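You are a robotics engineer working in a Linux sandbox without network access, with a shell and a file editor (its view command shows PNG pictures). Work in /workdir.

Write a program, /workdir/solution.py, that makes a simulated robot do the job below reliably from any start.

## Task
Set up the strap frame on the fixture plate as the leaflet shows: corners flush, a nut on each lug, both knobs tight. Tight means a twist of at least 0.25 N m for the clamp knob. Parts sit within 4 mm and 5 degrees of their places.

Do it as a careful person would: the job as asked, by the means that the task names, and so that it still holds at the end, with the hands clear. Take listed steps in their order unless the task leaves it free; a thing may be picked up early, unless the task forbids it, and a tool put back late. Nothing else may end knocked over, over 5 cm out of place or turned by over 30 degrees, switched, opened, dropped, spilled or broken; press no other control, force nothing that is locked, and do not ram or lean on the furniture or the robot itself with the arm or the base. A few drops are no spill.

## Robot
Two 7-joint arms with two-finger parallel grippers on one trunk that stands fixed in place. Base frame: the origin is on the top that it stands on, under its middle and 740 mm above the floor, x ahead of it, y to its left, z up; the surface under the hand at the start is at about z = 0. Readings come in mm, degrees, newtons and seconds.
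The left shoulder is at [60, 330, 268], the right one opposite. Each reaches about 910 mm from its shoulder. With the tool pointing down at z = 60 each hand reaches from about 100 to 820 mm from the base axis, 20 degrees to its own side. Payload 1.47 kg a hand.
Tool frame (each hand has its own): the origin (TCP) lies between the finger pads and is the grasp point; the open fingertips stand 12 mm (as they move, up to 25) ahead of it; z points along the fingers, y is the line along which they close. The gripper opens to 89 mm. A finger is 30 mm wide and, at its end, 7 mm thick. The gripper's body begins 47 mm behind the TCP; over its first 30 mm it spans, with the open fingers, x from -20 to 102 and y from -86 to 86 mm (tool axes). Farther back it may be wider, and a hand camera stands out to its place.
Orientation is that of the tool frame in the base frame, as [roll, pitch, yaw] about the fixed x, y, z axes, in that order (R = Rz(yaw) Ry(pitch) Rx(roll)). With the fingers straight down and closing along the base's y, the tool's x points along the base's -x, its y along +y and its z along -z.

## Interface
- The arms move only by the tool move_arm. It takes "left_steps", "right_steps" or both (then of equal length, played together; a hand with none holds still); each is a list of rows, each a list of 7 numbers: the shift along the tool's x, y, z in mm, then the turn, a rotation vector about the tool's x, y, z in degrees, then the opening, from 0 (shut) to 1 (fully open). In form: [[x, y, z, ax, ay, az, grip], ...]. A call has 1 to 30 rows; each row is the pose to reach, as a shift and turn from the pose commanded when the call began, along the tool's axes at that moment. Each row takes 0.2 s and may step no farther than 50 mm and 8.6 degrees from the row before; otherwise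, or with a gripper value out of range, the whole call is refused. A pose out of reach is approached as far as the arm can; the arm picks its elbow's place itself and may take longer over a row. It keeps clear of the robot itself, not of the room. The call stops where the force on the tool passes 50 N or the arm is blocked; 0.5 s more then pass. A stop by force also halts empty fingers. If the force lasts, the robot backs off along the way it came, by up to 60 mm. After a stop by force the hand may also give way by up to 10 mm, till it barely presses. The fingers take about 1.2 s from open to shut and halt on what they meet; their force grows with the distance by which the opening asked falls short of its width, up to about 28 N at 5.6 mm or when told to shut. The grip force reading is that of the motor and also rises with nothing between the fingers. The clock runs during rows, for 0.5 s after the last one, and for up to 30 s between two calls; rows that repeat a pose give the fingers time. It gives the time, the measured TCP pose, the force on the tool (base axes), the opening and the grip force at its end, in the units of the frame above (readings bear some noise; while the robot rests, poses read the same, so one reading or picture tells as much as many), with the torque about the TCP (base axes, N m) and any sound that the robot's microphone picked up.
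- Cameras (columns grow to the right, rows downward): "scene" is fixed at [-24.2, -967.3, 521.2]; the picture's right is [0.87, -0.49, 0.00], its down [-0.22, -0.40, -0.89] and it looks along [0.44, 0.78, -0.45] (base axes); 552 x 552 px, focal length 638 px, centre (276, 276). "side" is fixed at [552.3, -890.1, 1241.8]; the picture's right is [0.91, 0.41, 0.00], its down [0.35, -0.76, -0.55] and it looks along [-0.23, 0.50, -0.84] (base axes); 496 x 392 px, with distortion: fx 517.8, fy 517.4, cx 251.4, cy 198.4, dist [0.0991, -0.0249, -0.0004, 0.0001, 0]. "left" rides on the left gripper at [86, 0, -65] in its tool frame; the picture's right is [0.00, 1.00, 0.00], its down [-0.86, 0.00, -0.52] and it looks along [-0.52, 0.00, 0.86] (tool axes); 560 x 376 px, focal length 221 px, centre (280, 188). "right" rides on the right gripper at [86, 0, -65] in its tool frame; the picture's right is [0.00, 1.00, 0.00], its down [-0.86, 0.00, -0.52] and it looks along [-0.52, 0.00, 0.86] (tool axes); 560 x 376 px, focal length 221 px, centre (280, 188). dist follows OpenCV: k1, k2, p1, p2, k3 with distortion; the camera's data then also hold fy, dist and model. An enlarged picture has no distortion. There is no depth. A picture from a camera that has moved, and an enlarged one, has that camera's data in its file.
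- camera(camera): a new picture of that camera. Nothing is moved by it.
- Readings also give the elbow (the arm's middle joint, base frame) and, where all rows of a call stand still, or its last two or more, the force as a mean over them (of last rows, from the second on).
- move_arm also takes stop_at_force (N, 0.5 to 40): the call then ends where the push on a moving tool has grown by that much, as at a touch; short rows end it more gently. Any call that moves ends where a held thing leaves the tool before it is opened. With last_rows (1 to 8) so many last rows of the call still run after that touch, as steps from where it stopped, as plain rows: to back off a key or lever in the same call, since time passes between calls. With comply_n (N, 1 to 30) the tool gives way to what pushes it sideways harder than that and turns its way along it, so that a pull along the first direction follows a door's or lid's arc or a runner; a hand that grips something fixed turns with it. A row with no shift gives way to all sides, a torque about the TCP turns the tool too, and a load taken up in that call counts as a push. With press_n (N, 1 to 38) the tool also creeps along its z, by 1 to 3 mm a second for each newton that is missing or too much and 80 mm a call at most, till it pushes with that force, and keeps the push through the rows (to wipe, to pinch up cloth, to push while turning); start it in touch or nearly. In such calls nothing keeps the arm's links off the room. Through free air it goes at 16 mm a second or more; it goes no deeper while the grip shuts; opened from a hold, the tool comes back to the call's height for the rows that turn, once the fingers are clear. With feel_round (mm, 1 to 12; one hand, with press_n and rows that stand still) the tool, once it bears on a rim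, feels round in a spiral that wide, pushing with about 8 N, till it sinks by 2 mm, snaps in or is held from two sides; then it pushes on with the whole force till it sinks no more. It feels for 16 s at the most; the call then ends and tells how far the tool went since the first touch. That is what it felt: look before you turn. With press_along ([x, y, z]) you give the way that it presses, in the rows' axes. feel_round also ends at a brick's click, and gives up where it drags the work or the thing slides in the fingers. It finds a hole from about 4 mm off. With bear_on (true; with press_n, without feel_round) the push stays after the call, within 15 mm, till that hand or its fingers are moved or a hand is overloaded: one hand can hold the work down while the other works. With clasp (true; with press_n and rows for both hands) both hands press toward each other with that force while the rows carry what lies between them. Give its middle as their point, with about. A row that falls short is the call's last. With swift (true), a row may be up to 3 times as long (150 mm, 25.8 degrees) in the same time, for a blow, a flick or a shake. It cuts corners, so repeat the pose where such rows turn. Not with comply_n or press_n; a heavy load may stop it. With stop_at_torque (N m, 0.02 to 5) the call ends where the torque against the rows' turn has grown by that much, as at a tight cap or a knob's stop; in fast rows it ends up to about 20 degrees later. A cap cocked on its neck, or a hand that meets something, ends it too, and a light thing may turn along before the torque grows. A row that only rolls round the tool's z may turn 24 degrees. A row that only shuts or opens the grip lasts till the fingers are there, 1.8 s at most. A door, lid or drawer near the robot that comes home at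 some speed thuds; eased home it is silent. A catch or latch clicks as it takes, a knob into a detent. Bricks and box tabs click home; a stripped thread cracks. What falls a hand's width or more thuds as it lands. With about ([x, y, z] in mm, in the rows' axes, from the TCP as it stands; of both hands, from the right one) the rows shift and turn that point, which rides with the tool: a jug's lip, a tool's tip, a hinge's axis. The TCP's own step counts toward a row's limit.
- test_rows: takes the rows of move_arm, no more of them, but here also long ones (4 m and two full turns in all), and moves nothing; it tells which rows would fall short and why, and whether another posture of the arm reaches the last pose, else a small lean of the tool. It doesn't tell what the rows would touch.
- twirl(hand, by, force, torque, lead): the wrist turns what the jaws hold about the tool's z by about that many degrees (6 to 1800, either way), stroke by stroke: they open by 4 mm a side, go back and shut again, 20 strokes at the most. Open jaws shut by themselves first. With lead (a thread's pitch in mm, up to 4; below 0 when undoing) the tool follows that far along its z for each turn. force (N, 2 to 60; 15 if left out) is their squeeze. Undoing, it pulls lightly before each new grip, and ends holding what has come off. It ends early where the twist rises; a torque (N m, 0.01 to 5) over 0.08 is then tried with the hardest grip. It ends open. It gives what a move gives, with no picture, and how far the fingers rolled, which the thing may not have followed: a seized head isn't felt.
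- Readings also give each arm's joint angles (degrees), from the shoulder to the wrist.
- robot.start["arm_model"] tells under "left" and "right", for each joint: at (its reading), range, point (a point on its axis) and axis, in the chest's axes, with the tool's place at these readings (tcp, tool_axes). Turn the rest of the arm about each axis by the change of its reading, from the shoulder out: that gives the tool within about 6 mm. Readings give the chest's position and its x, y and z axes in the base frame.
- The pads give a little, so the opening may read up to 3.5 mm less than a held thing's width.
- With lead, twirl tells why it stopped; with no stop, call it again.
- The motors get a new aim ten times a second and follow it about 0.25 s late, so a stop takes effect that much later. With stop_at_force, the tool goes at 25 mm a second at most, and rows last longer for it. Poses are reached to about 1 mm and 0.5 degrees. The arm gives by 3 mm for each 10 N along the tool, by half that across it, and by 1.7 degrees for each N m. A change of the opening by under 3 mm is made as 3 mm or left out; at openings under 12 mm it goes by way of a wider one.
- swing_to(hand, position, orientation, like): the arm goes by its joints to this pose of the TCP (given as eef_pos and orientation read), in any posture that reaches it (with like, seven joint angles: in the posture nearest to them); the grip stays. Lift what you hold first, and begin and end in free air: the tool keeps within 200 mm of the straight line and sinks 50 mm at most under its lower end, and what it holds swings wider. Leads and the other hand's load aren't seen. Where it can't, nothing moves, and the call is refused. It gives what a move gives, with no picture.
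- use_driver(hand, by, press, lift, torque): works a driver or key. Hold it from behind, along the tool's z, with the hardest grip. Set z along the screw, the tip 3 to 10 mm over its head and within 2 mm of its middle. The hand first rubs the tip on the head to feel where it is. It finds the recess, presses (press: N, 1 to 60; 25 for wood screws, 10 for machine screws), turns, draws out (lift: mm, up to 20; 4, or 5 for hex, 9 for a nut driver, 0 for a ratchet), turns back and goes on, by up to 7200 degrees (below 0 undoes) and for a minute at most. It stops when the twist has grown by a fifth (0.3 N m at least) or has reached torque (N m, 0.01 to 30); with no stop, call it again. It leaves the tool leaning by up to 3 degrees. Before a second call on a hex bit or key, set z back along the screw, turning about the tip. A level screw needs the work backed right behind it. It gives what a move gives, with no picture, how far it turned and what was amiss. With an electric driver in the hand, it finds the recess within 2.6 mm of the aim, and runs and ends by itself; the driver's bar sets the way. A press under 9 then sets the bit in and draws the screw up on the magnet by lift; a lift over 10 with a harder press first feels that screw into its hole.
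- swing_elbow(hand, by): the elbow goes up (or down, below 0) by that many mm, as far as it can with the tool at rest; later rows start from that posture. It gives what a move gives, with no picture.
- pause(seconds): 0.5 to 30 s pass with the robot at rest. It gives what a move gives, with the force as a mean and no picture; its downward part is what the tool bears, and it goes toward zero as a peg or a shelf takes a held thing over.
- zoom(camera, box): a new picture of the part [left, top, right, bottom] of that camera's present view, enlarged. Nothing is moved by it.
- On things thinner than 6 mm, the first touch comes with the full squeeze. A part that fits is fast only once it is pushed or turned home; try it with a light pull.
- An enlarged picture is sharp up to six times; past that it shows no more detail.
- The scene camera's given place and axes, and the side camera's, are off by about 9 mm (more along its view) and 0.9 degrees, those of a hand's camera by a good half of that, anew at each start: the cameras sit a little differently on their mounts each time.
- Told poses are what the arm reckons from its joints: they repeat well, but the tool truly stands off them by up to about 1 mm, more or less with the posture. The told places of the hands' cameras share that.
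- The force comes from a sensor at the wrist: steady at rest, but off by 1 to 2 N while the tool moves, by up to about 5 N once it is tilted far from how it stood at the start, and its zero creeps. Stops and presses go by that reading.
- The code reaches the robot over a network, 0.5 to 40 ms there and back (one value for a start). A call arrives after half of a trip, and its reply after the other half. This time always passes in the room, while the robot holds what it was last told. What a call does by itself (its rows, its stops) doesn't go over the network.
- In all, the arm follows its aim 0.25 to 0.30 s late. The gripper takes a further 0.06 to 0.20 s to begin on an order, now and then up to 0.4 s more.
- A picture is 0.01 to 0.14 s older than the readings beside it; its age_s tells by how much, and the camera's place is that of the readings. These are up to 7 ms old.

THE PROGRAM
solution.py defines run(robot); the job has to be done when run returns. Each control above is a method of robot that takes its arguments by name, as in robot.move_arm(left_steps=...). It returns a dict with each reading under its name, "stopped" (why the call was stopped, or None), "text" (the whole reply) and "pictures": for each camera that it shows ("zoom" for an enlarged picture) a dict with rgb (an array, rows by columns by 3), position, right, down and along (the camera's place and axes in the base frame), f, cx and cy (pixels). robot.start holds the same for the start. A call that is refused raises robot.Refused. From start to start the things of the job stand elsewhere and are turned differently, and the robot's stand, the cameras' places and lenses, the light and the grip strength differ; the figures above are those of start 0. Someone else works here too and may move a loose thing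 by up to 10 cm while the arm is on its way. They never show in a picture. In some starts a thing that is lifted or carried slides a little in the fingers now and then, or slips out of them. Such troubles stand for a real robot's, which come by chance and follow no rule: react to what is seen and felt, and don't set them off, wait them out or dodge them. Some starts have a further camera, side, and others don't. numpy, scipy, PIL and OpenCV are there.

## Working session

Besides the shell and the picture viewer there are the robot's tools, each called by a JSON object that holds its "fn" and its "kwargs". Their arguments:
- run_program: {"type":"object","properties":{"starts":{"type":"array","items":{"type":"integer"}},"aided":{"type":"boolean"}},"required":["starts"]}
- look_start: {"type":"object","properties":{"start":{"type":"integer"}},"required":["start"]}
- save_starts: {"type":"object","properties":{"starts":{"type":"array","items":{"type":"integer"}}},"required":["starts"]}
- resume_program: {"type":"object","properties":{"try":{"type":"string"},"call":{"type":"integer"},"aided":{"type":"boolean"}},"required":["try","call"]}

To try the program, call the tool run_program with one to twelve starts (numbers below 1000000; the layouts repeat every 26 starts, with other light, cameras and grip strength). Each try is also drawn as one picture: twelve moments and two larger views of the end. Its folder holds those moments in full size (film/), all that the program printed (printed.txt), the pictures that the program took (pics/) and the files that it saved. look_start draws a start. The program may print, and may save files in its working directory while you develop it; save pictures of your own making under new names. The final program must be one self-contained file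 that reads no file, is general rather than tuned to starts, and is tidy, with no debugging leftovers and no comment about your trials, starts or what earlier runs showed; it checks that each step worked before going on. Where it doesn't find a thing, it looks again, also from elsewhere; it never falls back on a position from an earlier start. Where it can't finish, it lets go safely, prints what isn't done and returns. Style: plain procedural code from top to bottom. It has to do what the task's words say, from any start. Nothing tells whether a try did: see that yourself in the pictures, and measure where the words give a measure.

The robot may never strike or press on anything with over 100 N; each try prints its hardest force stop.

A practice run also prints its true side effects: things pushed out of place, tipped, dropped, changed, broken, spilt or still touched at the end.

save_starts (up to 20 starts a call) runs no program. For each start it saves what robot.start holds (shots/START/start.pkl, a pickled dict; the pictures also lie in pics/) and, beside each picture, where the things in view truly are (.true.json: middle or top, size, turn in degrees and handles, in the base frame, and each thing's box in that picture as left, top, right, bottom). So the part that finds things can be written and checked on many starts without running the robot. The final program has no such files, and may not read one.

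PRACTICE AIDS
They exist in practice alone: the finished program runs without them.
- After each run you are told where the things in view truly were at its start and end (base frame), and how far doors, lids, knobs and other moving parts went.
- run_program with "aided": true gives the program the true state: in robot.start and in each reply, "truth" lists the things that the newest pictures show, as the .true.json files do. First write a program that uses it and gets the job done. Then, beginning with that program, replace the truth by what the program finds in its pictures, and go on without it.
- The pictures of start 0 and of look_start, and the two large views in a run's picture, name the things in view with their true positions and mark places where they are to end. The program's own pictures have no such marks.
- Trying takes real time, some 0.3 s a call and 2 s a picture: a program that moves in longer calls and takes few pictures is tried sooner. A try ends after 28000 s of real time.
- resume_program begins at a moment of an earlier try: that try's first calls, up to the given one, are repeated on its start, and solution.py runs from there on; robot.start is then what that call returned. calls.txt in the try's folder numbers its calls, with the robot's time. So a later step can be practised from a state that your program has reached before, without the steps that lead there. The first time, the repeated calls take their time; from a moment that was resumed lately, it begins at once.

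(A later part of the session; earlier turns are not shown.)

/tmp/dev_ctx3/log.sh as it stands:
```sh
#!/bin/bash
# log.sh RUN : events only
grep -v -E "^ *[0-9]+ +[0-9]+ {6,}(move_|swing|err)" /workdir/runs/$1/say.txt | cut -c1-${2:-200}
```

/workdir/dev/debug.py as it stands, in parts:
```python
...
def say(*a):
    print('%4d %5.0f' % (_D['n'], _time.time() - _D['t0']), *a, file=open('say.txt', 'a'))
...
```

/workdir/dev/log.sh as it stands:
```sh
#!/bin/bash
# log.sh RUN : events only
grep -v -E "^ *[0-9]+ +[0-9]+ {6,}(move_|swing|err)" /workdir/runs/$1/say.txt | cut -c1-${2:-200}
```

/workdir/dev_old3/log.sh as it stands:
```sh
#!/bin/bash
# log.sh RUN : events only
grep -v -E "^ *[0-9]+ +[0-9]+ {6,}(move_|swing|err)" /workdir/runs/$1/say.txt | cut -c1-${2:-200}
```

{"fn": "run_program", "kwargs": {"starts": [3,5,6,10,12]}}

```text
start 3: the program ran to its end; ended at 2068 s after 1779 calls; force stops 0; side effects: fx bar1 is still touched; picture: runs/017_start3/film.png
truly, at the start (base frame, mm): stop pin middle [474.0, -273.0, 12.0], turned 86.0 degrees; stop pin middle [216.0, -196.0, 21.0], turned -44.0 degrees; stop pin middle [496.0, -479.0, 21.0], turned -11.0 degrees; stop pin middle [111.0, -186.0, 21.0], turned 93.0 degrees; locating pin middle [491.0, -125.0, 24.0], turned 72.0 degrees; strap lug middle [411.0, -352.0, 18.0], turned -90.0 degrees; weld nut middle [154.0, -180.0, 5.0], turned -126.0 degrees; long frame tube middle [103.0, 218.0, 13.0], turned -166.0 degrees; short frame tube middle [526.0, 173.0, 13.0], turned -81.0 degrees; clamp bar middle [406.0, 223.0, 5.0], turned 20.0 degrees; thick washer middle [411.0, -472.0, 18.0], turned -90.0 degrees; locating pin middle [627.0, -435.0, 24.0], turned 44.0 degrees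; strap lug middle [411.0, -414.0, 18.0], turned -90.0 degrees; weld nut middle [478.0, -411.0, 5.0], turned -22.0 degrees; long frame tube middle [410.0, 337.0, 13.0], turned 178.0 degrees; short frame tube middle [161.0, 19.0, 13.0], turned -175.0 degrees
truly, at the end (base frame, mm): stop pin middle [256.0, -195.0, 27.0], turned -107.0 degrees; stop pin middle [256.0, -45.0, 27.0], turned -102.0 degrees; stop pin middle [406.0, -195.0, 27.0], turned 20.0 degrees; stop pin middle [406.0, -45.0, 27.0], turned -21.0 degrees; locating pin middle [306.0, -245.0, 28.0], turned 56.0 degrees; strap lug middle [356.0, 5.0, 21.0], turned 91.0 degrees; weld nut middle [356.0, 5.0, 29.0], turned -90.0 degrees; long frame tube middle [381.0, -121.0, 31.0], turned -90.0 degrees; short frame tube middle [332.0, -208.0, 31.0], turned -93.0 degrees; clamp bar middle [332.0, -71.0, 48.0], turned 91.0 degrees; thick washer middle [331.0, -170.0, 56.0], turned 28.0 degrees; locating pin middle [356.0, 5.0, 28.0], turned 107.0 degrees; strap lug middle [305.0, -246.0, 21.0], turned 91.0 degrees; weld nut middle [306.0, -246.0, 29.0], turned -31.0 degrees; long frame tube middle [281.0, -119.0, 31.0], turned 90.0 degrees; short frame tube middle [331.0, -29.0, 31.0], turned 90.0 degrees
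Trying again: the right arm does not reach there.
Trying again: the locating pin has slipped out of the fingers.
Trying again: the nut does not go into its place.
Trying again: the left arm does not reach there.
Trying again: the short tube has been moved.
Trying again: the fingers met something on their way down to the short tube.
Trying again: the fingers met something on their way down to the short tube.
Trying again: the fingers met something on their way down to the short tube.
Trying again: the fingers met something on their way down to the short tube.
Trying again: the fingers met something on their way down to the short tube.
Trying again: the fingers met something on their way down to the short tube.
Trying again: the fingers met something on their way down to the short tube.
Trying again: the fingers met something on their way down to the short tube.
Trying again: the fingers met something on their way down to the short tube.
dev limit

start 5: the program ran to its end; ended at 1501 s after 1010 calls; force stops 0; side effects: none; picture: runs/017_start5/film.png
truly, at the start (base frame, mm): stop pin middle [71.0, -193.0, 21.0], turned 78.0 degrees; stop pin middle [369.0, -80.0, 15.0], turned -36.0 degrees; stop pin middle [96.0, 29.0, 21.0], turned 111.0 degrees; stop pin middle [489.0, 1.0, 21.0], turned -134.0 degrees; locating pin middle [325.0, -256.0, 24.0], turned -79.0 degrees; strap lug middle [417.0, -49.0, 18.0], turned -73.0 degrees; weld nut middle [495.0, 206.0, 5.0], turned -10.0 degrees; long frame tube middle [146.0, 427.0, 13.0], turned 176.0 degrees; short frame tube middle [325.0, 633.0, 13.0], turned 23.0 degrees; clamp bar middle [546.0, 481.0, 5.0], turned 54.0 degrees; thick washer middle [411.0, -172.0, 18.0], turned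 -90.0 degrees; locating pin middle [480.0, -204.0, 24.0], turned -4.0 degrees; strap lug middle [411.0, -114.0, 18.0], turned -89.0 degrees; weld nut middle [127.0, -188.0, 5.0], turned 149.0 degrees; long frame tube middle [388.0, 464.0, 13.0], turned 107.0 degrees; short frame tube middle [230.0, 577.0, 13.0], turned -80.0 degrees
truly, at the end (base frame, mm): stop pin middle [406.0, 255.0, 27.0], turned 32.0 degrees; stop pin middle [256.0, 105.0, 27.0], turned 168.0 degrees; stop pin middle [406.0, 105.0, 27.0], turned 72.0 degrees; stop pin middle [256.0, 255.0, 27.0], turned -100.0 degrees; locating pin middle [306.0, 55.0, 28.0], turned -62.0 degrees; strap lug middle [307.0, 55.0, 21.0], turned -91.0 degrees; weld nut middle [306.0, 55.0, 29.0], turned 30.0 degrees; long frame tube middle [381.0, 178.0, 31.0], turned 90.0 degrees; short frame tube middle [331.0, 89.0, 31.0], turned -90.0 degrees; clamp bar middle [331.0, 130.0, 48.0], turned 90.0 degrees; thick washer middle [331.0, 230.0, 55.0], turned -121.0 degrees; locating pin middle [356.0, 305.0, 28.0], turned 57.0 degrees; strap lug middle [356.0, 305.0, 21.0], turned -90.0 degrees; weld nut middle [356.0, 305.0, 29.0], turned 90.0 degrees; long frame tube middle [280.0, 181.0, 31.0], turned -90.0 degrees; short frame tube middle [332.0, 271.0, 31.0], turned -90.0 degrees
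Trying again: the left arm does not reach there.
The frame is set up and both knobs are tight.

start 6: the program ran to its end; ended at 1823 s after 1340 calls; force stops 0; side effects: none; picture: runs/017_start6/film.png
truly, at the start (base frame, mm): stop pin middle [541.0, -300.0, 21.0], turned -125.0 degrees; stop pin middle [500.0, -107.0, 21.0], turned 117.0 degrees; stop pin middle [170.0, -360.0, 21.0], turned -91.0 degrees; stop pin middle [532.0, -502.0, 21.0], turned -100.0 degrees; locating pin middle [130.0, -108.0, 24.0], turned 162.0 degrees; strap lug middle [411.0, -252.0, 18.0], turned -90.0 degrees; weld nut middle [142.0, -68.0, 5.0], turned 160.0 degrees; long frame tube middle [96.0, 168.0, 13.0], turned -154.0 degrees; short frame tube middle [487.0, 363.0, 13.0], turned 77.0 degrees; clamp bar middle [489.0, 270.0, 5.0], turned -104.0 degrees; thick washer middle [411.0, -372.0, 18.0], turned -90.0 degrees; locating pin middle [134.0, 54.0, 24.0], turned -176.0 degrees; strap lug middle [411.0, -314.0, 18.0], turned -90.0 degrees; weld nut middle [513.0, -231.0, 5.0], turned -105.0 degrees; long frame tube middle [307.0, 267.0, 13.0], turned -82.0 degrees; short frame tube middle [408.0, 352.0, 13.0], turned 3.0 degrees
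truly, at the end (base frame, mm): stop pin middle [256.0, -95.0, 27.0], turned -161.0 degrees; stop pin middle [256.0, 55.0, 27.0], turned 146.0 degrees; stop pin middle [406.0, 55.0, 27.0], turned -33.0 degrees; stop pin middle [406.0, -95.0, 27.0], turned -56.0 degrees; locating pin middle [306.0, -145.0, 28.0], turned 177.0 degrees; strap lug middle [306.0, -145.0, 21.0], turned -89.0 degrees; weld nut middle [356.0, 105.0, 29.0], turned -150.0 degrees; long frame tube middle [281.0, -19.0, 31.0], turned -90.0 degrees; short frame tube middle [331.0, -111.0, 31.0], turned 90.0 degrees; clamp bar middle [331.0, -70.0, 48.0], turned -90.0 degrees; thick washer middle [331.0, 30.0, 55.0], turned 52.0 degrees; locating pin middle [356.0, 105.0, 28.0], turned -136.0 degrees; strap lug middle [356.0, 105.0, 21.0], turned -90.0 degrees; weld nut middle [306.0, -145.0, 29.0], turned -89.0 degrees; long frame tube middle [381.0, -21.0, 31.0], turned -90.0 degrees; short frame tube middle [331.0, 70.0, 31.0], turned 90.0 degrees
Trying again: the stop pin is not where it was.
Trying again: the stop pin has slipped out of the fingers.
Trying again: the left arm does not reach there.
Trying again: the left arm does not reach there.
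Trying again: the right arm does not reach there.
Trying again: the short tube has been moved.
Trying again: the short tube has been moved.
Trying again: the short tube has been moved.
The frame is set up and both knobs are tight.

start 10: the program ran to its end; ended at 1195 s after 1189 calls; force stops 0; side effects: none; picture: runs/017_start10/film.png
truly, at the start (base frame, mm): stop pin middle [140.0, 15.0, 21.0], turned -143.0 degrees; stop pin middle [387.0, -304.0, 21.0], turned 134.0 degrees; stop pin middle [163.0, -122.0, 21.0], turned 13.0 degrees; stop pin middle [476.0, 75.0, 12.0], turned 89.0 degrees; locating pin middle [134.0, 65.0, 24.0], turned 129.0 degrees; strap lug middle [411.0, -52.0, 18.0], turned -90.0 degrees; weld nut middle [576.0, -156.0, 5.0], turned -109.0 degrees; long frame tube middle [450.0, 617.0, 13.0], turned -112.0 degrees; short frame tube middle [296.0, 421.0, 13.0], turned 136.0 degrees; clamp bar middle [434.0, 472.0, 5.0], turned -81.0 degrees; thick washer middle [411.0, -172.0, 18.0], turned -90.0 degrees; locating pin middle [180.0, 79.0, 24.0], turned 10.0 degrees; strap lug middle [410.0, -122.0, 18.0], turned -91.0 degrees; weld nut middle [516.0, 66.0, 5.0], turned 79.0 degrees; long frame tube middle [450.0, 361.0, 13.0], turned -25.0 degrees; short frame tube middle [504.0, 151.0, 13.0], turned 81.0 degrees
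truly, at the end (base frame, mm): stop pin middle [406.0, 255.0, 27.0], turned -82.0 degrees; stop pin middle [406.0, 105.0, 27.0], turned 169.0 degrees; stop pin middle [256.0, 255.0, 27.0], turned 24.0 degrees; stop pin middle [256.0, 105.0, 27.0], turned -117.0 degrees; locating pin middle [356.0, 305.0, 28.0], turned 113.0 degrees; strap lug middle [357.0, 306.0, 21.0], turned -90.0 degrees; weld nut middle [576.0, -156.0, 5.0], turned -109.0 degrees; long frame tube middle [281.0, 180.0, 31.0], turned 90.0 degrees; short frame tube middle [330.0, 271.0, 31.0], turned 90.0 degrees; clamp bar middle [434.0, 472.0, 5.0], turned -81.0 degrees; thick washer middle [411.0, -172.0, 18.0], turned -90.0 degrees; locating pin middle [306.0, 55.0, 28.0], turned -7.0 degrees; strap lug middle [306.0, 56.0, 21.0], turned -90.0 degrees; weld nut middle [516.0, 66.0, 5.0], turned 79.0 degrees; long frame tube middle [381.0, 180.0, 31.0], turned -90.0 degrees; short frame tube middle [331.0, 89.0, 31.0], turned -90.0 degrees
Trying again: the stop pin has slipped out of the fingers.
Trying again: the short tube is not where it was.
Trying again: the lug has slipped out of the fingers.
Trying again: the lug has slipped out of the fingers.
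Trying again: the nut is not where it was.
Trying again: the nut is not where it was.
Trying again: the nut is not where it was.
Trying again: the nut is not where it was.
Trying again: the nut is not where it was.
Trying again: the nut is not where it was.
Trying again: the nut is not where it was.
Trying again: the nut is not where it was.
Trying again: the nut is not where it was.
Trying again: the nut is not where it was.
dev limit

start 12: the program ran to its end; ended at 1018 s after 955 calls; force stops 1, the hardest at 50 N; side effects: none; picture: runs/017_start12/film.png
truly, at the start (base frame, mm): stop pin middle [191.0, -287.0, 21.0], turned 164.0 degrees; stop pin middle [367.0, -250.0, 14.0], turned -146.0 degrees; stop pin middle [165.0, -46.0, 21.0], turned -140.0 degrees; stop pin middle [473.0, -350.0, 21.0], turned -14.0 degrees; locating pin middle [474.0, 46.0, 24.0], turned -59.0 degrees; strap lug middle [410.0, -155.0, 18.0], turned -91.0 degrees; weld nut middle [528.0, -22.0, 5.0], turned 2.0 degrees; long frame tube middle [256.0, 442.0, 13.0], turned -90.0 degrees; short frame tube middle [315.0, 341.0, 13.0], turned -150.0 degrees; clamp bar middle [512.0, 244.0, 5.0], turned -173.0 degrees; thick washer middle [411.0, -272.0, 18.0], turned -90.0 degrees; locating pin middle [568.0, -171.0, 24.0], turned -141.0 degrees; strap lug middle [411.0, -214.0, 18.0], turned -90.0 degrees; weld nut middle [496.0, 144.0, 5.0], turned -89.0 degrees; long frame tube middle [194.0, 261.0, 13.0], turned -93.0 degrees; short frame tube middle [367.0, 450.0, 13.0], turned 69.0 degrees
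truly, at the end (base frame, mm): stop pin middle [406.0, 155.0, 27.0], turned 131.0 degrees; stop pin middle [256.0, 5.0, 27.0], turned -29.0 degrees; stop pin middle [256.0, 155.0, 27.0], turned -125.0 degrees; stop pin middle [406.0, 5.0, 27.0], turned 36.0 degrees; locating pin middle [356.0, 205.0, 28.0], turned -56.0 degrees; strap lug middle [355.0, 205.0, 21.0], turned -87.0 degrees; weld nut middle [528.0, -22.0, 5.0], turned 2.0 degrees; long frame tube middle [281.0, 81.0, 31.0], turned 90.0 degrees; short frame tube middle [331.0, -11.0, 31.0], turned -90.0 degrees; clamp bar middle [512.0, 244.0, 5.0], turned -173.0 degrees; thick washer middle [411.0, -272.0, 18.0], turned -90.0 degrees; locating pin middle [306.0, -45.0, 28.0], turned -147.0 degrees; strap lug middle [307.0, -44.0, 21.0], turned -90.0 degrees; weld nut middle [356.0, 205.0, 29.0], turned -90.0 degrees; long frame tube middle [381.0, 80.0, 31.0], turned 90.0 degrees; short frame tube middle [330.0, 168.0, 31.0], turned 88.0 degrees
Trying again: the left arm does not reach there.
Trying again: the left arm does not reach there.
Trying again: the stop pin does not go into its place.
Trying again: the right arm does not reach there.
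Trying again: the right arm does not reach there.
Trying again: the right arm does not reach there.
Trying again: the nut is not where it was.
Trying again: the nut is not where it was.
Trying again: the nut is not where it was.
Trying again: the nut is not where it was.
Trying again: the nut is not where it was.
Trying again: the nut is not where it was.
Trying again: the nut is not where it was.
Trying again: the nut is not where it was.
dev limit
```

```bash
cd /workdir; dev/log.sh 017_start5 170 | head -150
```

```text
  54    61 calibrate 8 [330.9 179.4 18.7|y0.1 L0.0] [-0.   0.3  5.2] 1
 103   104 calibrate 8 [329.8 178.6 18.0|y0.0 L0.0] [ 0.5 -2.2 -1.1] 2
 103   226 stock 3 rack 0.87 [289.5 -121.5 0.0|y0.0 L0.0]; rail 0.46 [409.2 -138.8 0.0|y0.2 L0.0]; bar 0.90 [573.5 618.8 0.0|y69.2 L0.0]; bar 0.73 [545.0 480.0 0.0|y-216.
 103   226 STEP 0 stop pin [75. 75.] 4
 103   238 plan stop pin [69.9 -194.2 0.0|y2.4 L0.0] 12s left cost 4.0 w25 pick [74.8 -191.1 48.0|y-147.6 L24.0] -> [405.3 254.0 6.3|y-195.0 L0.0] tool [410.9 252.5 54.4|
 119   265    fit 5 sight stop pin share 0.91 d [0.7 0.7 0. ] [ 0.   0.  -9.7]
 119   265    fit 6 sight stop pin share 0.91 d [-0.  0.  0.] [ 0.   0.  25.4]
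 121   266    fit 7 sight stop pin share 0.88 d [-0.3 -0.4  0. ] [ 0.   0.  -0.3]
 131   276    fit 8 plate_seen plate share 0.94 d [-0.3 -0.1 -0.1] [-0.   0.1 -0. ]
 132   276    fit 9 check_hold stop pin share 0.75 d [ 0.9  0.8 -0.4] [-0.1 -0.2  0. ]
 132   276    fit 10 check_hold stop pin share 0.75 d [ 0.1  0.  -0.1] [-0.  -0.2  0. ]
 134   277    fit 11 check_hold stop pin share 0.82 d [-0.1 -0.3 -0.4] [-0.  -0.1  0. ]
 134   277    fit 12 check_hold stop pin share 0.82 d [ 0.1 -0.  -0.1] [-0.  -0.1  0. ]
 139   283    fit 13 plate_seen plate share 0.94 d [-0.4  0.4 -0.2] [ 0.   0.1 -0. ]
 140   283    fit 14 <genexpr> stop pin share 0.95 d [ 0.4 -0.2  0.3] [-0.  -0.  -0.8]
 140   283 misfit stop pin 0.95 [ 0.4 -0.2  0.3] 0.0
 140   283 STEP 1 stop pin [ 75. -75.] 15
 140   287 plan stop pin [94.8 27.4 0.0|y-5.5 L0.0] 4s left cost 2.5 w25 pick [97.7 27.9 41.9|y-170.5 L12.0] -> [405.4 104.0 6.3|y-210.0 L0.0] tool [408.0 102.5 48.3|y-21
 145   291    fit 16 sight stop pin share 0.79 d [0.2 1.1 0. ] [0. 0. 5.]
 145   291    fit 17 sight stop pin share 0.79 d [-0.  0.  0.] [  0.    0.  -10.4]
 147   292    fit 18 sight stop pin share 0.76 d [ 0.3 -0.2  0. ] [0.  0.  0.3]
 155   300    fit 19 plate_seen plate share 0.92 d [-0.2  0.1 -0.1] [-0.  0.  0.]
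 156   301    fit 20 check_hold stop pin share 0.75 d [ 0.5  0.2 -0.3] [ 0.1 -0.1 -0. ]
 156   301    fit 21 check_hold stop pin share 0.75 d [ 0.1 -0.  -0.1] [ 0.  -0.1 -0. ]
 158   302    fit 22 check_hold stop pin share 0.79 d [-0.1  0.4 -0.3] [ 0.1 -0.1 -0. ]
 158   302    fit 23 check_hold stop pin share 0.80 d [ 0.1  0.  -0.1] [ 0.  -0.2 -0. ]
 166   309    fit 24 plate_seen plate share 0.92 d [-0.4  0.1 -0. ] [-0.   0.   0.1]
 167   309    fit 25 <genexpr> stop pin share 0.86 d [ 0.1 -0.1  0.2] [-0.   0.   0.4]
 167   309 misfit stop pin 0.86 [ 0.1 -0.1  0.2] 0.0
 167   309 STEP 2 stop pin [-75.  75.] 26
 167   310 plan stop pin [487.8 -1.2 0.0|y-7.1 L0.0] 0s right cost 1.3 w25 pick [487.8 -1.2 42.2|y-142.1 L0.0] -> [255.3 253.9 6.3|y-105.0 L0.0] tool [255.3 253.9 48.6|y-
 179   320    fit 27 sight stop pin share 0.80 d [0.4 0.4 0. ] [0.  0.  0.8]
 179   320    fit 28 sight stop pin share 0.80 d [-0.  0.  0.] [ 0.   0.  13.4]
 181   320    fit 29 sight stop pin share 0.83 d [-0.1  0.   0. ] [0.  0.  1.2]
 189   327    fit 30 plate_seen plate share 0.87 d [0.2 0.  0. ] [-0.1 -0.  -0. ]
 190   327    fit 31 check_hold stop pin share 0.85 d [-0.  -0.5  0.3] [ 0.  -0.1  0. ]
 190   327    fit 32 check_hold stop pin share 0.79 d [ 0.1 -0.  -0.1] [ 0.  -0.5 -0. ]
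 192   329    fit 33 check_hold stop pin share 0.89 d [-0.  -0.2 -0. ] [0.1 0.  0. ]
 192   329    fit 34 check_hold stop pin share 0.89 d [-0.1 -0.   0.1] [-0.   0.1 -0. ]
 197   335    fit 35 plate_seen plate share 0.85 d [0.5 0.1 0.2] [-0.1 -0.   0. ]
 198   335    fit 36 <genexpr> stop pin share 0.74 d [0.3 0.6 1. ] [ 0.   0.  -1.4]
 198   335 misfit stop pin 0.74 [0.3 0.6 1. ] 0.0
 198   335 STEP 3 stop pin [-75. -75.] 37
 227   352 find stop pin 4 ['0.65 [347.7 -78.7 7.5|y-14.3 L71.1]'] 38
 227   373 plan stop pin [347.6 -78.6 8.1|y-11.4 L71.9] 21s right cost 9.1 w25 pick [379.1 -83.3 40.7|y-188.5 L41.9] -> [255.4 103.9 6.3|y0.0 L0.0] tool [276.4 103.9 46.7
 232   384    fit 39 sight stop pin share 0.80 d [-0.4  0.7 -0. ] [-0.   0.   0.4]
 232   384    fit 40 sight stop pin share 0.80 d [-0.  0. -0.] [-0.  0.  0.]
 234   385    fit 41 sight stop pin share 0.64 d [-0.8 -0.4  0. ] [ 0.  -0.   0.1]
 242   393    fit 42 plate_seen plate share 0.85 d [ 0.  -0.1  0.1] [-0.  0.  0.]
 243   394    fit 43 check_hold stop pin share 0.76 d [ 3.  -1.3 -1.3] [0.1 0.1 0.1]
 243   394    fit 44 check_hold stop pin share 0.52 d [-2.  -0.1  3.3] [0.  0.5 0. ]
 245   395    fit 45 check_hold stop pin share 0.86 d [-0.  -0.  -0.3] [0.3 0.3 0.2]
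 245   395    fit 46 check_hold stop pin share 0.58 d [-2.3 -0.1  3.4] [0.  0.4 0. ]
 250   401    fit 47 plate_seen plate share 0.84 d [0.2 0.1 0.5] [ 0.  -0.   0.1]
 251   401    fit 48 <genexpr> stop pin share 0.98 d [-0.4 -0.2  0.2] [ 0.  0. -0.]
 251   401 misfit stop pin 0.98 [-0.4 -0.2  0.2] 0.0
 251   401 STEP 4 locating pin [ 25. 125.] 49
 251   402 plan locating pin [478.9 -205.4 0.0|y-0.9 L0.0] 0s right cost 1.1 w8 pick [478.9 -205.4 47.0|y-165.9 L0.0] -> [355.3 304.0 4.3|y-120.0 L0.0] tool [355.3 304.0 
 256   405    fit 50 sight locating pin share 0.84 d [-0.1  0.3  0. ] [0.  0.  2.4]
 256   405    fit 51 sight locating pin share 0.84 d [0. 0. 0.] [ 0.   0.  -1.8]
 258   406    fit 52 sight locating pin share 0.76 d [0.3 0.2 0. ] [0.  0.  0.9]
 266   414    fit 53 plate_seen plate share 0.94 d [0.2 0.1 0.5] [-0.1 -0.  -0. ]
 267   415    fit 54 check_hold locating pin share 0.92 d [ 0.4  0.1 -0.9] [0.2 0.2 0. ]
 267   415    fit 55 check_hold locating pin share 0.92 d [ 0.4  0.  -0.4] [ 0.  -0.3 -0. ]
 269   417    fit 56 check_hold locating pin share 0.90 d [-0.  -0.1  0.1] [-0.  -0.1  0. ]
 269   417    fit 57 check_hold locating pin share 0.90 d [ 0.4  0.  -0.4] [-0.  -0.5 -0. ]
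 274   422    fit 58 plate_seen plate share 0.94 d [-0.1 -0.1 -0.2] [-0.1 -0.  -0. ]
 275   423    fit 59 <genexpr> locating pin share 0.79 d [-0.   0.4  0.1] [-0.   0.   0.2]
 275   423 misfit locating pin 0.79 [-0.   0.4  0.1] 0.0
 275   423 STEP 5 locating pin [ -25. -125.] 60
 275   423 plan locating pin [324.3 -257.4 0.0|y0.0 L0.0] 0s left cost 1.1 w8 pick [324.3 -257.4 47.0|y-240.0 L0.0] -> [305.4 54.0 4.3|y-225.0 L0.0] tool [305.4 54.0 51.3
 293   437    fit 61 sight locating pin share 0.82 d [0.9 1.5 0. ] [0.  0.  0.2]
 293   437    fit 62 sight locating pin share 0.82 d [-0. -0.  0.] [0.  0.  4.1]
 295   438    fit 63 sight locating pin share 0.77 d [-0.2  0.3  0. ] [0. 0. 1.]
 303   446    fit 64 plate_seen plate share 0.93 d [-0.2  0.1 -0.3] [-0.1 -0.  -0. ]
 304   446    fit 65 check_hold locating pin share 0.92 d [ 0.9  0.2 -0.8] [ 0.   0.2 -0. ]
 304   446    fit 66 check_hold locating pin share 0.93 d [-0.  0.  0.] [ 0.   0.1 -0. ]
 306   448    fit 67 check_hold locating pin share 0.85 d [ 0.1  0.2 -0.3] [ 0.  0. -0.]
 306   448    fit 68 check_hold locating pin share 0.87 d [ 0.8  0.  -0.8] [-0.  -0.8 -0. ]
 311   453    fit 69 plate_seen plate share 0.93 d [-0.5  0.3 -0.5] [-0.  0.  0.]
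 312   454    fit 70 <genexpr> locating pin share 0.80 d [ 0.4 -0.4  0.5] [0.  0.  0.2]
 312   454 misfit locating pin 0.80 [ 0.4 -0.4  0.5] 0.0
 312   454 STEP 6 long tube [50.  0.] 71
 312   459 plan long tube [144.8 425.2 0.0|y-184.2 L0.0] 5s left cost 5.5 w25 pick [156.4 424.3 32.6|y-184.2 L30.0] -> [380.3 179.0 18.3|y-270.0 L0.0] tool [380.3 167.4 5
 319   465    fit 72 sight long tube share 0.54 d [-1.1 -0.3  0. ] [0. 0. 0.]
 319   465    fit 73 sight long tube share 0.54 d [-0.  0.  0.] [0. 0. 0.]
 321   466    fit 74 sight long tube share 0.62 d [-0.5  1.2 -0. ] [0.  0.  0.4]
 325   471    NO ROUTE left [380.9 147.1 150.0|y-269.9 L30.0]
 325   471 TROUBLE the left arm does not reach there
 333   480    fit 75 check_hold long tube share 0.38 d [0.4 0.1 0.1] [-0.2 -0.4 -0.3]
 333   480    fit 76 check_hold long tube share 0.67 d [ 1.5  0.5 -1.9] [0.1 0.3 0.1]
 337   485    fit 77 plate_seen plate share 0.00 d [0. 0. 0.] [0. 0. 0.]
 337   485 STEP 6 long tube [50.  0.] 78
 337   486 plan long tube [134.9 -74.8 0.0|y-240.0 L0.0] 0s left cost 0.4 w25 pick [134.9 -74.8 30.7|y-240.0 L0.0] -> [380.3 179.0 18.3|y-270.0 L0.0] tool [380.3 179.0 49
 342   488    fit 79 sight long tube share 0.71 d [ 0.8 -0.1 -0. ] [-0.   0.   0.1]
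 342   489    fit 80 sight long tube share 0.71 d [ 0. -0. -0.] [-0.  0.  0.]
 344   490    fit 81 sight long tube share 0.66 d [-0.4  0.7 -0. ] [ 0.  -0.  -0.1]
 352   498    fit 82 plate_seen plate share 0.88 d [ 0.1  0.2 -0.4] [-0.1 -0.  -0. ]
 353   499    fit 83 check_hold long tube share 0.77 d [-0.6 -0.2 -0.2] [-0.   0.  -0.2]
 353   499    fit 84 check_hold long tube share 0.78 d [-1.   0.   0.1] [-0.   0.1 -0. ]
 355   500    fit 85 check_hold long tube share 0.74 d [ 0.1  0.3 -0.4] [ 0.   0.1 -0. ]
 355   500    fit 86 check_hold long tube share 0.71 d [ 0.7 -0.2  1.2] [-0.  -0.8 -0.2]
 362   509    fit 87 plate_seen plate share 0.89 d [ 0.1 -0.1 -0. ] [-0.1  0.  -0. ]
 363   510    fit 88 <genexpr> long tube share 0.82 d [ 0.2 -1.2  0. ] [0.  0.  0.3]
 363   510 misfit long tube 0.82 [ 0.2 -1.2 -0. ] 0.3
 363   510 STEP 7 long tube [-50.   0.] 89
 363   510 plan long tube [387.2 462.7 0.0|y-252.9 L0.0] 0s left cost 1.4 w25 pick [387.2 462.7 30.7|y-72.9 L0.0] -> [280.3 178.9 18.3|y-270.0 L0.0] tool [280.3 178.9 49.
 368   514    fit 90 sight long tube share 0.73 d [0.4 0.5 0. ] [ 0.   0.  -0.1]
 368   514    fit 91 sight long tube share 0.33 d [23.6  8.9  0. ] [ 0.   0.  -0.9]
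 370   515    fit 92 sight long tube share 0.75 d [ 0.5 -1.2  0. ] [0. 0. 0.]
 378   524    fit 93 plate_seen plate share 0.82 d [ 0.1  0.1 -0.4] [-0.1 -0.   0. ]
 379   525    fit 94 check_hold long tube share 0.64 d [ 0.7  1.8 -0.2] [0.  0.3 0.2]
 379   525    fit 95 check_hold long tube share 0.66 d [ 0.4  0.1 -0.1] [ 0.  -0.  -0.1]
 381   526    fit 96 check_hold long tube share 0.84 d [-0.  -1.3  0.2] [-0.   0.1 -0.3]
 381   526    fit 97 check_hold long tube share 0.83 d [-0.8  0.   0.1] [-0.   0.1 -0. ]
 393   538    fit 98 plate_seen plate share 0.85 d [-0.4  0.6 -0.8] [-0.1  0.   0. ]
 394   538    fit 99 <genexpr> long tube share 0.82 d [ 0.9 -2.9  0. ] [-0.  -0.   0.4]
 394   538 misfit long tube 0.82 [ 0.9 -2.9  0. ] 0.4
 394   538 STEP 7 long tube [-50.   0.] 100
 394   538 plan long tube [281.4 177.1 17.9|y-269.6 L0.1] 0s right cost 1.3 w25 pick [281.4 177.1 48.6|y-89.6 L0.1] -> [281.4 177.1 17.9|y-89.6 L0.1] tool [281.4 177.1 48
 407   551    fit 101 plate_seen plate share 0.91 d [0.1 0.3 0.1] [-0.1 -0.   0. ]
 409   552    fit 102 sight long tube share 0.82 d [-1.  -0.7 -0. ] [ 0.  -0.  -0.4]
 409   552    fit 103 sight long tube share 0.82 d [-0. -0.  0.] [ 0. -0. -0.]
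 411   554    fit 104 sight long tube share 0.71 d [ 0.2 -1.8 -0. ] [ 0. -0.  0.]
 419   561    fit 105 plate_seen plate share 0.92 d [-0.3  0.2 -0.4] [-0.1 -0.   0.1]
 420   562    fit 106 <genexpr> long tube share 0.83 d [-0.1  2.4  0. ] [ 0.  -0.  -0.3]
 420   562 misfit long tube 0.83 [-0.1  2.4  0. ] 0.3
 420   562 STEP 7 long tube [-50.   0.] 107
 420   562 plan long tube [279.4 181.1 17.6|y89.8 L0.1] 0s right cost 1.1 w25 pick [279.4 181.2 48.4|y-90.2 L0.1] -> [279.4 181.1 17.6|y-90.2 L0.1] tool [279.4 181.2 48.4
 424   563    fit 108 plate_seen plate share 0.90 d [0.1 0.1 0.2] [-0.1  0.   0. ]
 426   564    fit 109 sight long tube share 0.81 d [-0.1 -0.3 -0. ] [ 0.  -0.  -0.1]
 426   565    fit 110 sight long tube share 0.81 d [ 0. -0.  0.] [-0.  0. -0.]
 428   566    fit 111 sight long tube share 0.79 d [-0.  -1.6  0. ] [0.  0.  0.2]
 436   574    fit 112 plate_seen plate share 0.90 d [-0.   0.3 -0.1] [-0.1 -0.   0. ]
 437   574    fit 113 <genexpr> long tube share 0.83 d [-0.4  1.4  0. ] [-0.   0.  -0.2]
 437   574 misfit long tube 0.83 [-0.4  1.4  0. ] 0.2
 437   574 STEP 8 short tube [ 0.  91.2] 114
 437   575 plan short tube [229.0 576.2 -0.0|y10.5 L0.0] 1s left cost 2.6 w25 pick [229.0 576.2 30.7|y-169.5 L0.0] -> [330.3 270.2 18.3|y-180.0 L0.0] tool [330.3 270.2 49
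 449   586    fit 115 sight short tube share 0.57 d [0.2 0.4 0. ] [ 0.   0.  -0.3]
 449   586    fit 116 sight short tube share 0.57 d [ 0. -0.  0.] [ 0.  0. -0.]
 451   587    fit 117 sight short tube share 0.72 d [0.4 0.  0. ] [ 0.  0. -0.]
 459   595    fit 118 plate_seen plate share 0.89 d [ 0.   0.1 -0.1] [-0.1 -0.   0. ]
 460   596    fit 119 check_hold short tube share 0.84 d [ 0.5  0.6 -0.6] [ 0.  -0.1 -0.2]
 460   596    fit 120 check_hold short tube share 0.84 d [ 0.  0. -0.] [ 0.  0. -0.]
 462   598    fit 121 check_hold short tube share 0.78 d [ 0.2 -0.1 -0.1] [-0.  0. -0.]
 462   598    fit 122 check_hold short tube share 0.54 d [-1.7 -0.  -3.5] [ 0. -7.  0.]
 468   606    fit 123 plate_seen plate share 0.89 d [-0.3  0.2 -0.5] [-0. -0.  0.]
 469   606    fit 124 <genexpr> short tube share 0.86 d [-0.5 -0.5  0. ] [0.  0.  0.2]
 469   606 misfit short tube 0.86 [-0.5 -0.5  0. ] 0.2
 469   606 STEP 9 short tube [  0.  -91.2] 125
```

View /workdir/runs/017_start5/film.png

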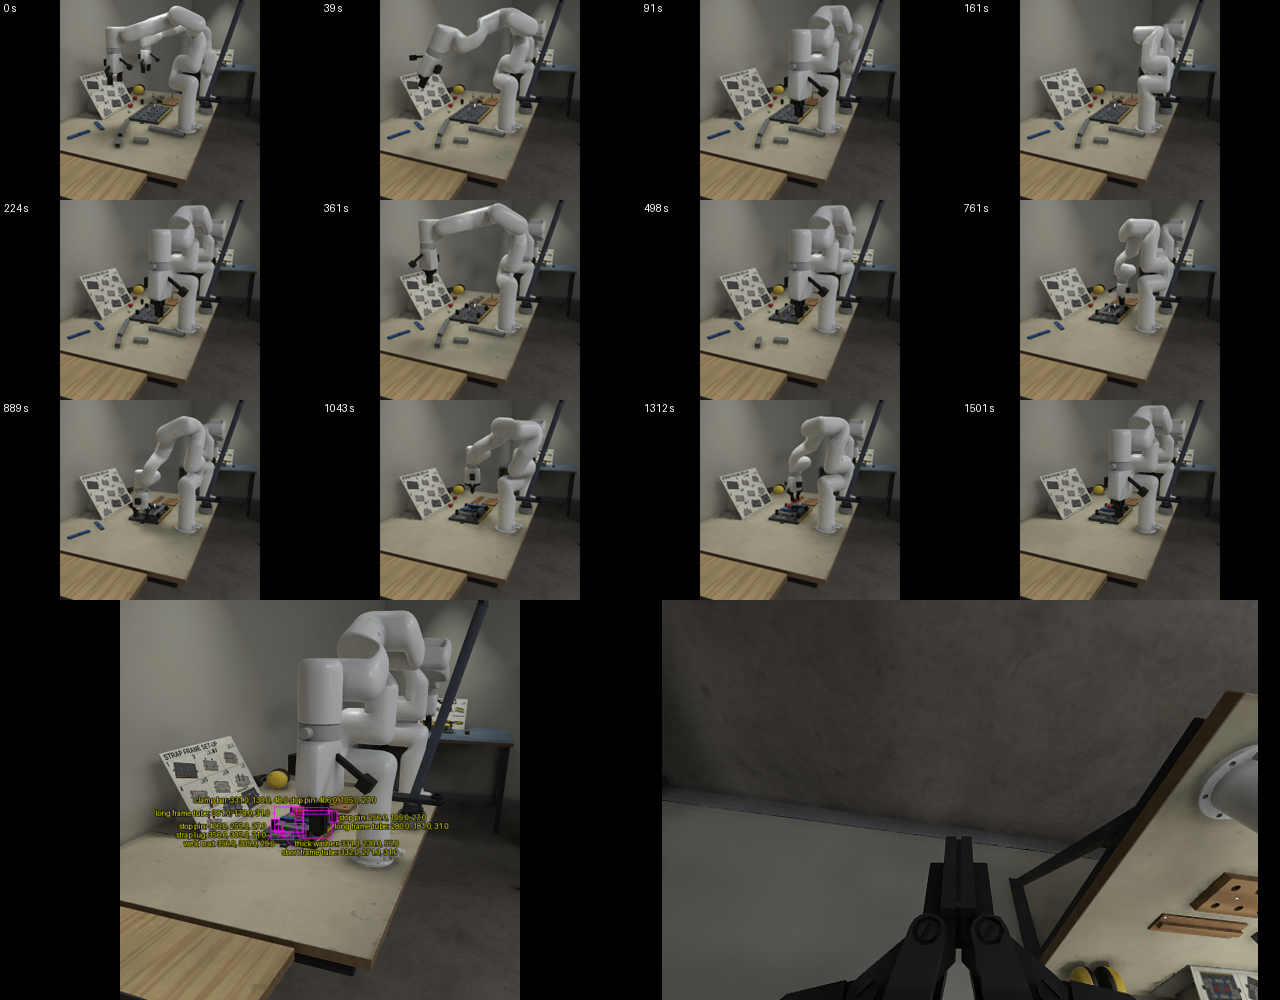

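```bash
cd /workdir; cat > dev/ev.sh <<'E'
#!/bin/bash
# ev.sh RUN : main events only
grep -E "STEP|TROUBLE|NO ROUTE|REFUSED|test_rows|misfit|review|find |stock|plan |TEXT|Trace|Error" /workdir/runs/$1/say.txt | cut -c1-${2:-200}
E
chmod +x dev/ev.sh; dev/ev.sh 017_start5 210 | sed -n '30,200p'
```

```text
 394   538 misfit long tube 0.82 [ 0.9 -2.9  0. ] 0.4
 394   538 STEP 7 long tube [-50.   0.] 100
 394   538 plan long tube [281.4 177.1 17.9|y-269.6 L0.1] 0s right cost 1.3 w25 pick [281.4 177.1 48.6|y-89.6 L0.1] -> [281.4 177.1 17.9|y-89.6 L0.1] tool [281.4 177.1 48.6|y-89.6 L0.1] open 39/39 hover 0.0 
 420   562 misfit long tube 0.83 [-0.1  2.4  0. ] 0.3
 420   562 STEP 7 long tube [-50.   0.] 107
 420   562 plan long tube [279.4 181.1 17.6|y89.8 L0.1] 0s right cost 1.1 w25 pick [279.4 181.2 48.4|y-90.2 L0.1] -> [279.4 181.1 17.6|y-90.2 L0.1] tool [279.4 181.2 48.4|y-90.2 L0.1] open 39/39 hover 0.0 
 437   574 misfit long tube 0.83 [-0.4  1.4  0. ] 0.2
 437   574 STEP 8 short tube [ 0.  91.2] 114
 437   575 plan short tube [229.0 576.2 -0.0|y10.5 L0.0] 1s left cost 2.6 w25 pick [229.0 576.2 30.7|y-169.5 L0.0] -> [330.3 270.2 18.3|y-180.0 L0.0] tool [330.3 270.2 49.1|y-180.0 L0.0] open 39/39 hover 2.5 
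 469   606 misfit short tube 0.86 [-0.5 -0.5  0. ] 0.2
 469   606 STEP 9 short tube [  0.  -91.2] 125
 469   606 plan short tube [323.7 631.8 0.0|y-246.7 L0.0] 0s left cost 1.0 w25 pick [323.7 631.8 30.7|y-66.7 L0.0] -> [330.4 87.8 18.3|y-180.0 L0.0] tool [330.4 87.8 49.1|y-180.0 L0.0] open 39/39 hover 2.5 
 496   633 misfit short tube 0.85 [-0.9 -0.1  0. ] 0.2
 496   633 STEP 10 lug [ 25. 125.] 136
 496   633 plan lug [409.8 -115.9 15.0|y0.9 L0.0] 0s right cost 1.9 w58 pick [409.8 -115.9 35.2|y-89.1 L0.0] -> [355.3 304.0 18.3|y0.0 L0.0] tool [355.3 304.0 38.6|y-90.0 L0.0] open 72/72 hover 2.5 
 531   676 misfit lug 0.95 [ 0.8  0.9 -0. ] 0.4
 531   676 STEP 11 lug [ -25. -125.] 147
 531   676 plan lug [416.2 -50.7 15.0|y17.0 L0.0] 0s right cost 1.0 w58 pick [416.2 -50.7 35.2|y-73.0 L0.0] -> [305.4 54.0 18.3|y0.0 L0.0] tool [305.4 54.0 38.6|y-90.0 L0.0] open 72/72 hover 2.5 
 561   710 misfit lug 0.92 [ 0.4  0.5 -0.2] 0.8
 561   710 STEP 12 nut [ 25. 125.] 158
 561   713 plan nut [125.3 -190.3 0.0|y-0.7 L0.0] 3s left cost 4.8 w17 pick [125.4 -190.3 28.8|y-120.7 L12.0] -> [355.3 304.0 24.3|y-180.0 L0.0] tool [355.3 304.0 53.1|y-180.0 L12.0] open 31/24 hover 0.0 
 595   769    TEXT ["left joints allow a turn about the tool's z of: [180.0, -170.0]", 'the left tool went since the first touch: [0.4, 0.9, -8.5]', 'stopped in row 1 (left hand): it sank and bears again, or is
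 599   772 misfit nut 0.68 [ 0.6  0.3 -0.1] 1.4
 599   772 STEP 13 nut [ -25. -125.] 171
 599   772 plan nut [494.9 205.1 0.0|y20.3 L0.0] 0s left cost 1.7 w17 pick [494.9 205.1 25.6|y-219.7 L0.0] -> [305.4 54.0 24.3|y-180.0 L0.0] tool [305.4 54.0 49.9|y-180.0 L0.0] open 31/24 hover 0.0 
 623   800 misfit nut 0.65 [ 0.4 -0.5  0.4] 0.3
 652   819    review long tube 0.61 [ 0.2 -1.5  0. ] 0.2
 652   819    review long tube 0.86 [-0.4  1.5  0. ] 0.0
 652   819    review lug 0.86 [-0.2  0.3 -0.4] 4.8
 652   819    review lug 0.88 [ 0.6  0.3 -0.7] 0.8
 652   819    review short tube 0.69 [ 0.9 -3.6 -0. ] 2.7
 652   819    review short tube 0.62 [-0.1  3.8 -0. ] 4.1
 652   819    review nut 0.77 [0.6 0.2 0.6] 1.6
 652   819    review nut 0.78 [ 0.2 -0.1  0.6] 0.5
 652   819 STEP 8 short tube [ 0.  91.2] 197
 652   823 plan lug [355.5 304.8 17.9|y4.8 L0.1] 3s left cost 3.0 w58 pick [355.5 304.8 41.2|y-265.2 L0.1] -> [135.0 -65.0 0.0|y-180.0 L0.0] tool [135.0 -65.0 23.2|y-270.0 L0.0] open 72/72 hover 0.0 
 673   854 STEP 8 short tube [ 0.  91.2] 203
 673   860 plan short tube [331.6 267.0 18.3|y-2.7 L0.1] 6s left cost 4.0 w25 pick [331.6 267.0 54.1|y-182.7 L0.1] -> [331.6 267.0 18.3|y-182.7 L0.1] tool [331.6 267.0 54.1|y-182.7 L0.1] open 32/32 hover 0.0 
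 690   876 misfit short tube 0.88 [ 0.4 -0.6  0. ] 0.2
 690   876 STEP 9 short tube [  0.  -91.2] 210
 690   878 plan short tube [330.8 92.1 18.5|y-4.0 L0.1] 2s left cost 2.8 w25 pick [348.8 90.8 54.2|y-184.0 L0.1] -> [330.8 92.1 18.5|y-184.0 L0.1] tool [348.8 90.8 54.2|y-184.0 L0.1] open 39/39 hover 0.0 
 708   892 misfit short tube 0.76 [-0.1 -0.2 -0. ] 0.1
 708   892 STEP 10 lug [ 25. 125.] 217
 708   892 plan lug [135.0 -65.6 0.0|y-180.0 L0.0] 0s left cost 2.2 w58 pick [135.0 -65.6 21.7|y-270.0 L0.0] -> [355.3 304.0 18.3|y-180.0 L0.0] tool [355.3 304.0 40.1|y-270.0 L0.0] open 72/72 hover 0.0 
 736   927 misfit lug 0.92 [ 0.3 -0.3 -0.6] 0.3
 736   927 STEP 14 bar [ 0. 50.] 228
 736   927 plan bar [573.5 618.8 0.0|y69.2 L0.0] 0s left cost 1.7 w22 pick [573.5 618.8 26.1|y-110.8 L0.0] -> [330.3 229.0 43.3|y-180.0 L0.0] tool [330.3 229.0 69.4|y-180.0 L0.0] open 36/36 hover 0.0 
 760   949 misfit bar 0.87 [ 0.4 -0.4 -0.2] 0.1
 760   949 STEP 15 bar [  0. -50.] 239
 760   949 plan bar [545.0 480.0 0.0|y-216.1 L0.0] 0s left cost 1.3 w22 pick [545.0 480.0 26.1|y-216.1 L0.0] -> [330.4 129.0 43.3|y-180.0 L0.0] tool [330.4 129.0 69.4|y-180.0 L0.0] open 36/36 hover 0.0 
 784   972 misfit bar 0.82 [ 0.1  0.3 -0.7] 0.2
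 784   972 STEP 16 washer [ 0. 50.] 250
 784   972 plan washer [409.7 -173.4 15.0|y0.6 L0.0] 0s right cost 1.7 w28 pick [409.7 -173.4 37.9|y-89.4 L0.0] -> [330.3 229.0 53.3|y-120.0 L0.0] tool [330.3 229.0 76.3|y-120.0 L0.0] open 42/42 hover 2.5 
 813  1012    TEXT ["right joints allow a turn about the tool's z of: [200.0, -200.0]", 'the right tool went since the first touch: [-0.6, -1.9, -7.8]', 'stopped in row 1 (right hand): it sank and bears again, 
 817  1016 misfit washer 0.72 [-0.3  0.   0.5] 0.0
 817  1016 STEP 17 washer [  0. -50.] 261
 817  1016 plan washer [409.7 -223.5 15.0|y1.5 L0.0] 0s right cost 1.3 w28 pick [409.7 -223.5 37.9|y-88.5 L0.0] -> [330.4 129.0 53.3|y-120.0 L0.0] tool [330.4 129.0 76.3|y-120.0 L0.0] open 42/42 hover 2.5 
 842  1044 misfit washer 0.82 [0.2 0.2 0.1] 0.0
 880  1065    review bar 0.82 [ 0.6 -0.3  0.2] 0.1
 880  1065    review bar 0.82 [0.2 0.3 0.2] 0.2
 880  1065    review long tube 0.65 [ 0.2 -1.6  0. ] 0.2
 880  1065    review long tube 0.87 [-0.4  1.4 -0. ] 0.0
 880  1065    review lug 0.94 [ 0.2 -0.1 -0.8] 0.5
 880  1065    review lug 0.90 [ 0.6  0.2 -0.6] 0.8
 880  1066    review short tube 0.68 [ 1.  -0.4 -0. ] 0.1
 880  1066    review short tube 0.68 [ 0.  -0.2 -0. ] 0.1
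 880  1066    review nut 0.77 [ 0.2 -0.2  0.6] 6.1
 880  1066    review nut 0.79 [ 0.1 -0.2  0.3] 1.2
 880  1066 STEP 12 nut [ 25. 125.] 287
 880  1068 plan nut [355.9 304.3 25.0|y-6.1 L0.1] 1s left cost 2.6 w17 pick [353.9 308.9 50.6|y-246.1 L0.1] -> [355.9 304.3 25.0|y-246.1 L0.1] tool [353.9 308.9 50.6|y-246.1 L0.1] open 31/31 hover 0.0 
 899  1084 misfit nut 0.68 [-0.2 -0.4  0.3] 0.3
 899  1084 STEP 18 knob [ 0. 50.] 296
 899  1084 plan knob [595.3 -93.5 0.0|y53.0 L0.0] 0s right cost 1.8 w39 pick [595.3 -93.5 35.4|y-172.0 L0.0] -> [330.3 229.0 58.3|y-120.0 L0.0] tool [330.3 229.0 93.8|y-120.0 L0.0] open 53/53 hover 0.0 
 929  1156    TEXT ['fingers rolled: 1070.0', 'strokes: 7'] [0.03, -0.05, 0.0] [75.6, 38.8, -15.0, 85.0, 10.8, 58.6, 168.5]
 930  1206    TEXT ['fingers rolled: 900.0', 'strokes: 6'] [0.04, -0.01, 0.0] [73.9, 38.6, -12.6, 85.6, 9.0, 57.6, 169.8]
 931  1232    TEXT ['fingers rolled: 29.0', 'strokes: 2', 'stopped: the twist at the wrist rose to the torque asked for'] [-0.01, 0.0, 0.0] [45.2, 41.1, 25.6, 84.5, -19.1, 59.9, -19.8]
 935  1234 misfit knob 0.66 [0.2 0.6 0.6] 0.0
 935  1234 STEP 19 knob [  0. -50.] 309
 935  1234 plan knob [535.2 100.0 0.0|y29.3 L0.0] 0s left cost 0.9 w39 pick [535.2 100.0 35.4|y-240.7 L0.0] -> [330.4 129.0 58.3|y-210.0 L0.0] tool [330.4 129.0 93.8|y-210.0 L0.0] open 53/53 hover 0.0 
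 970  1309    TEXT ['fingers rolled: 1070.0', 'strokes: 7'] [0.16, -0.14, -0.02] [43.5, -11.9, -7.3, 153.2, -2.3, 39.6, -162.1]
 971  1356    TEXT ['fingers rolled: 890.0', 'strokes: 6'] [0.11, -0.11, 0.0] [38.9, -11.7, -2.9, 154.0, 0.0, 38.1, -154.0]
 972  1380    TEXT ['fingers rolled: 40.0', 'strokes: 2', 'stopped: the twist at the wrist rose to the torque asked for'] [0.13, -0.12, -0.02] [16.4, -11.8, 20.6, 153.1, 6.5, 39.3, 33.6]
 976  1382 misfit knob 0.60 [0.5 0.  0.5] 0.0
1005  1398    review bar 0.86 [ 0.7 -0.3 -0.3] 0.1
1005  1398    review bar 0.85 [ 0.2  0.2 -0.3] 0.2
1005  1398    review long tube 0.64 [ 0.2 -1.6  0. ] 0.3
1005  1398    review long tube 0.85 [-0.4  1.5  0. ] 0.0
1005  1398    review lug 0.89 [-0.  -0.  -0.6] 0.5
1005  1398    review lug 0.89 [ 0.6  0.2 -0.6] 0.8
1005  1398    review short tube 0.66 [ 0.4 -0.4  0. ] 0.4
1005  1399    review short tube 0.64 [ 0.  -0.2 -0. ] 0.2
1005  1399    review nut 0.77 [-0.2 -0.2  0. ] 0.8
1005  1399    review nut 0.79 [ 0.2 -0.2  0.5] 0.6
```

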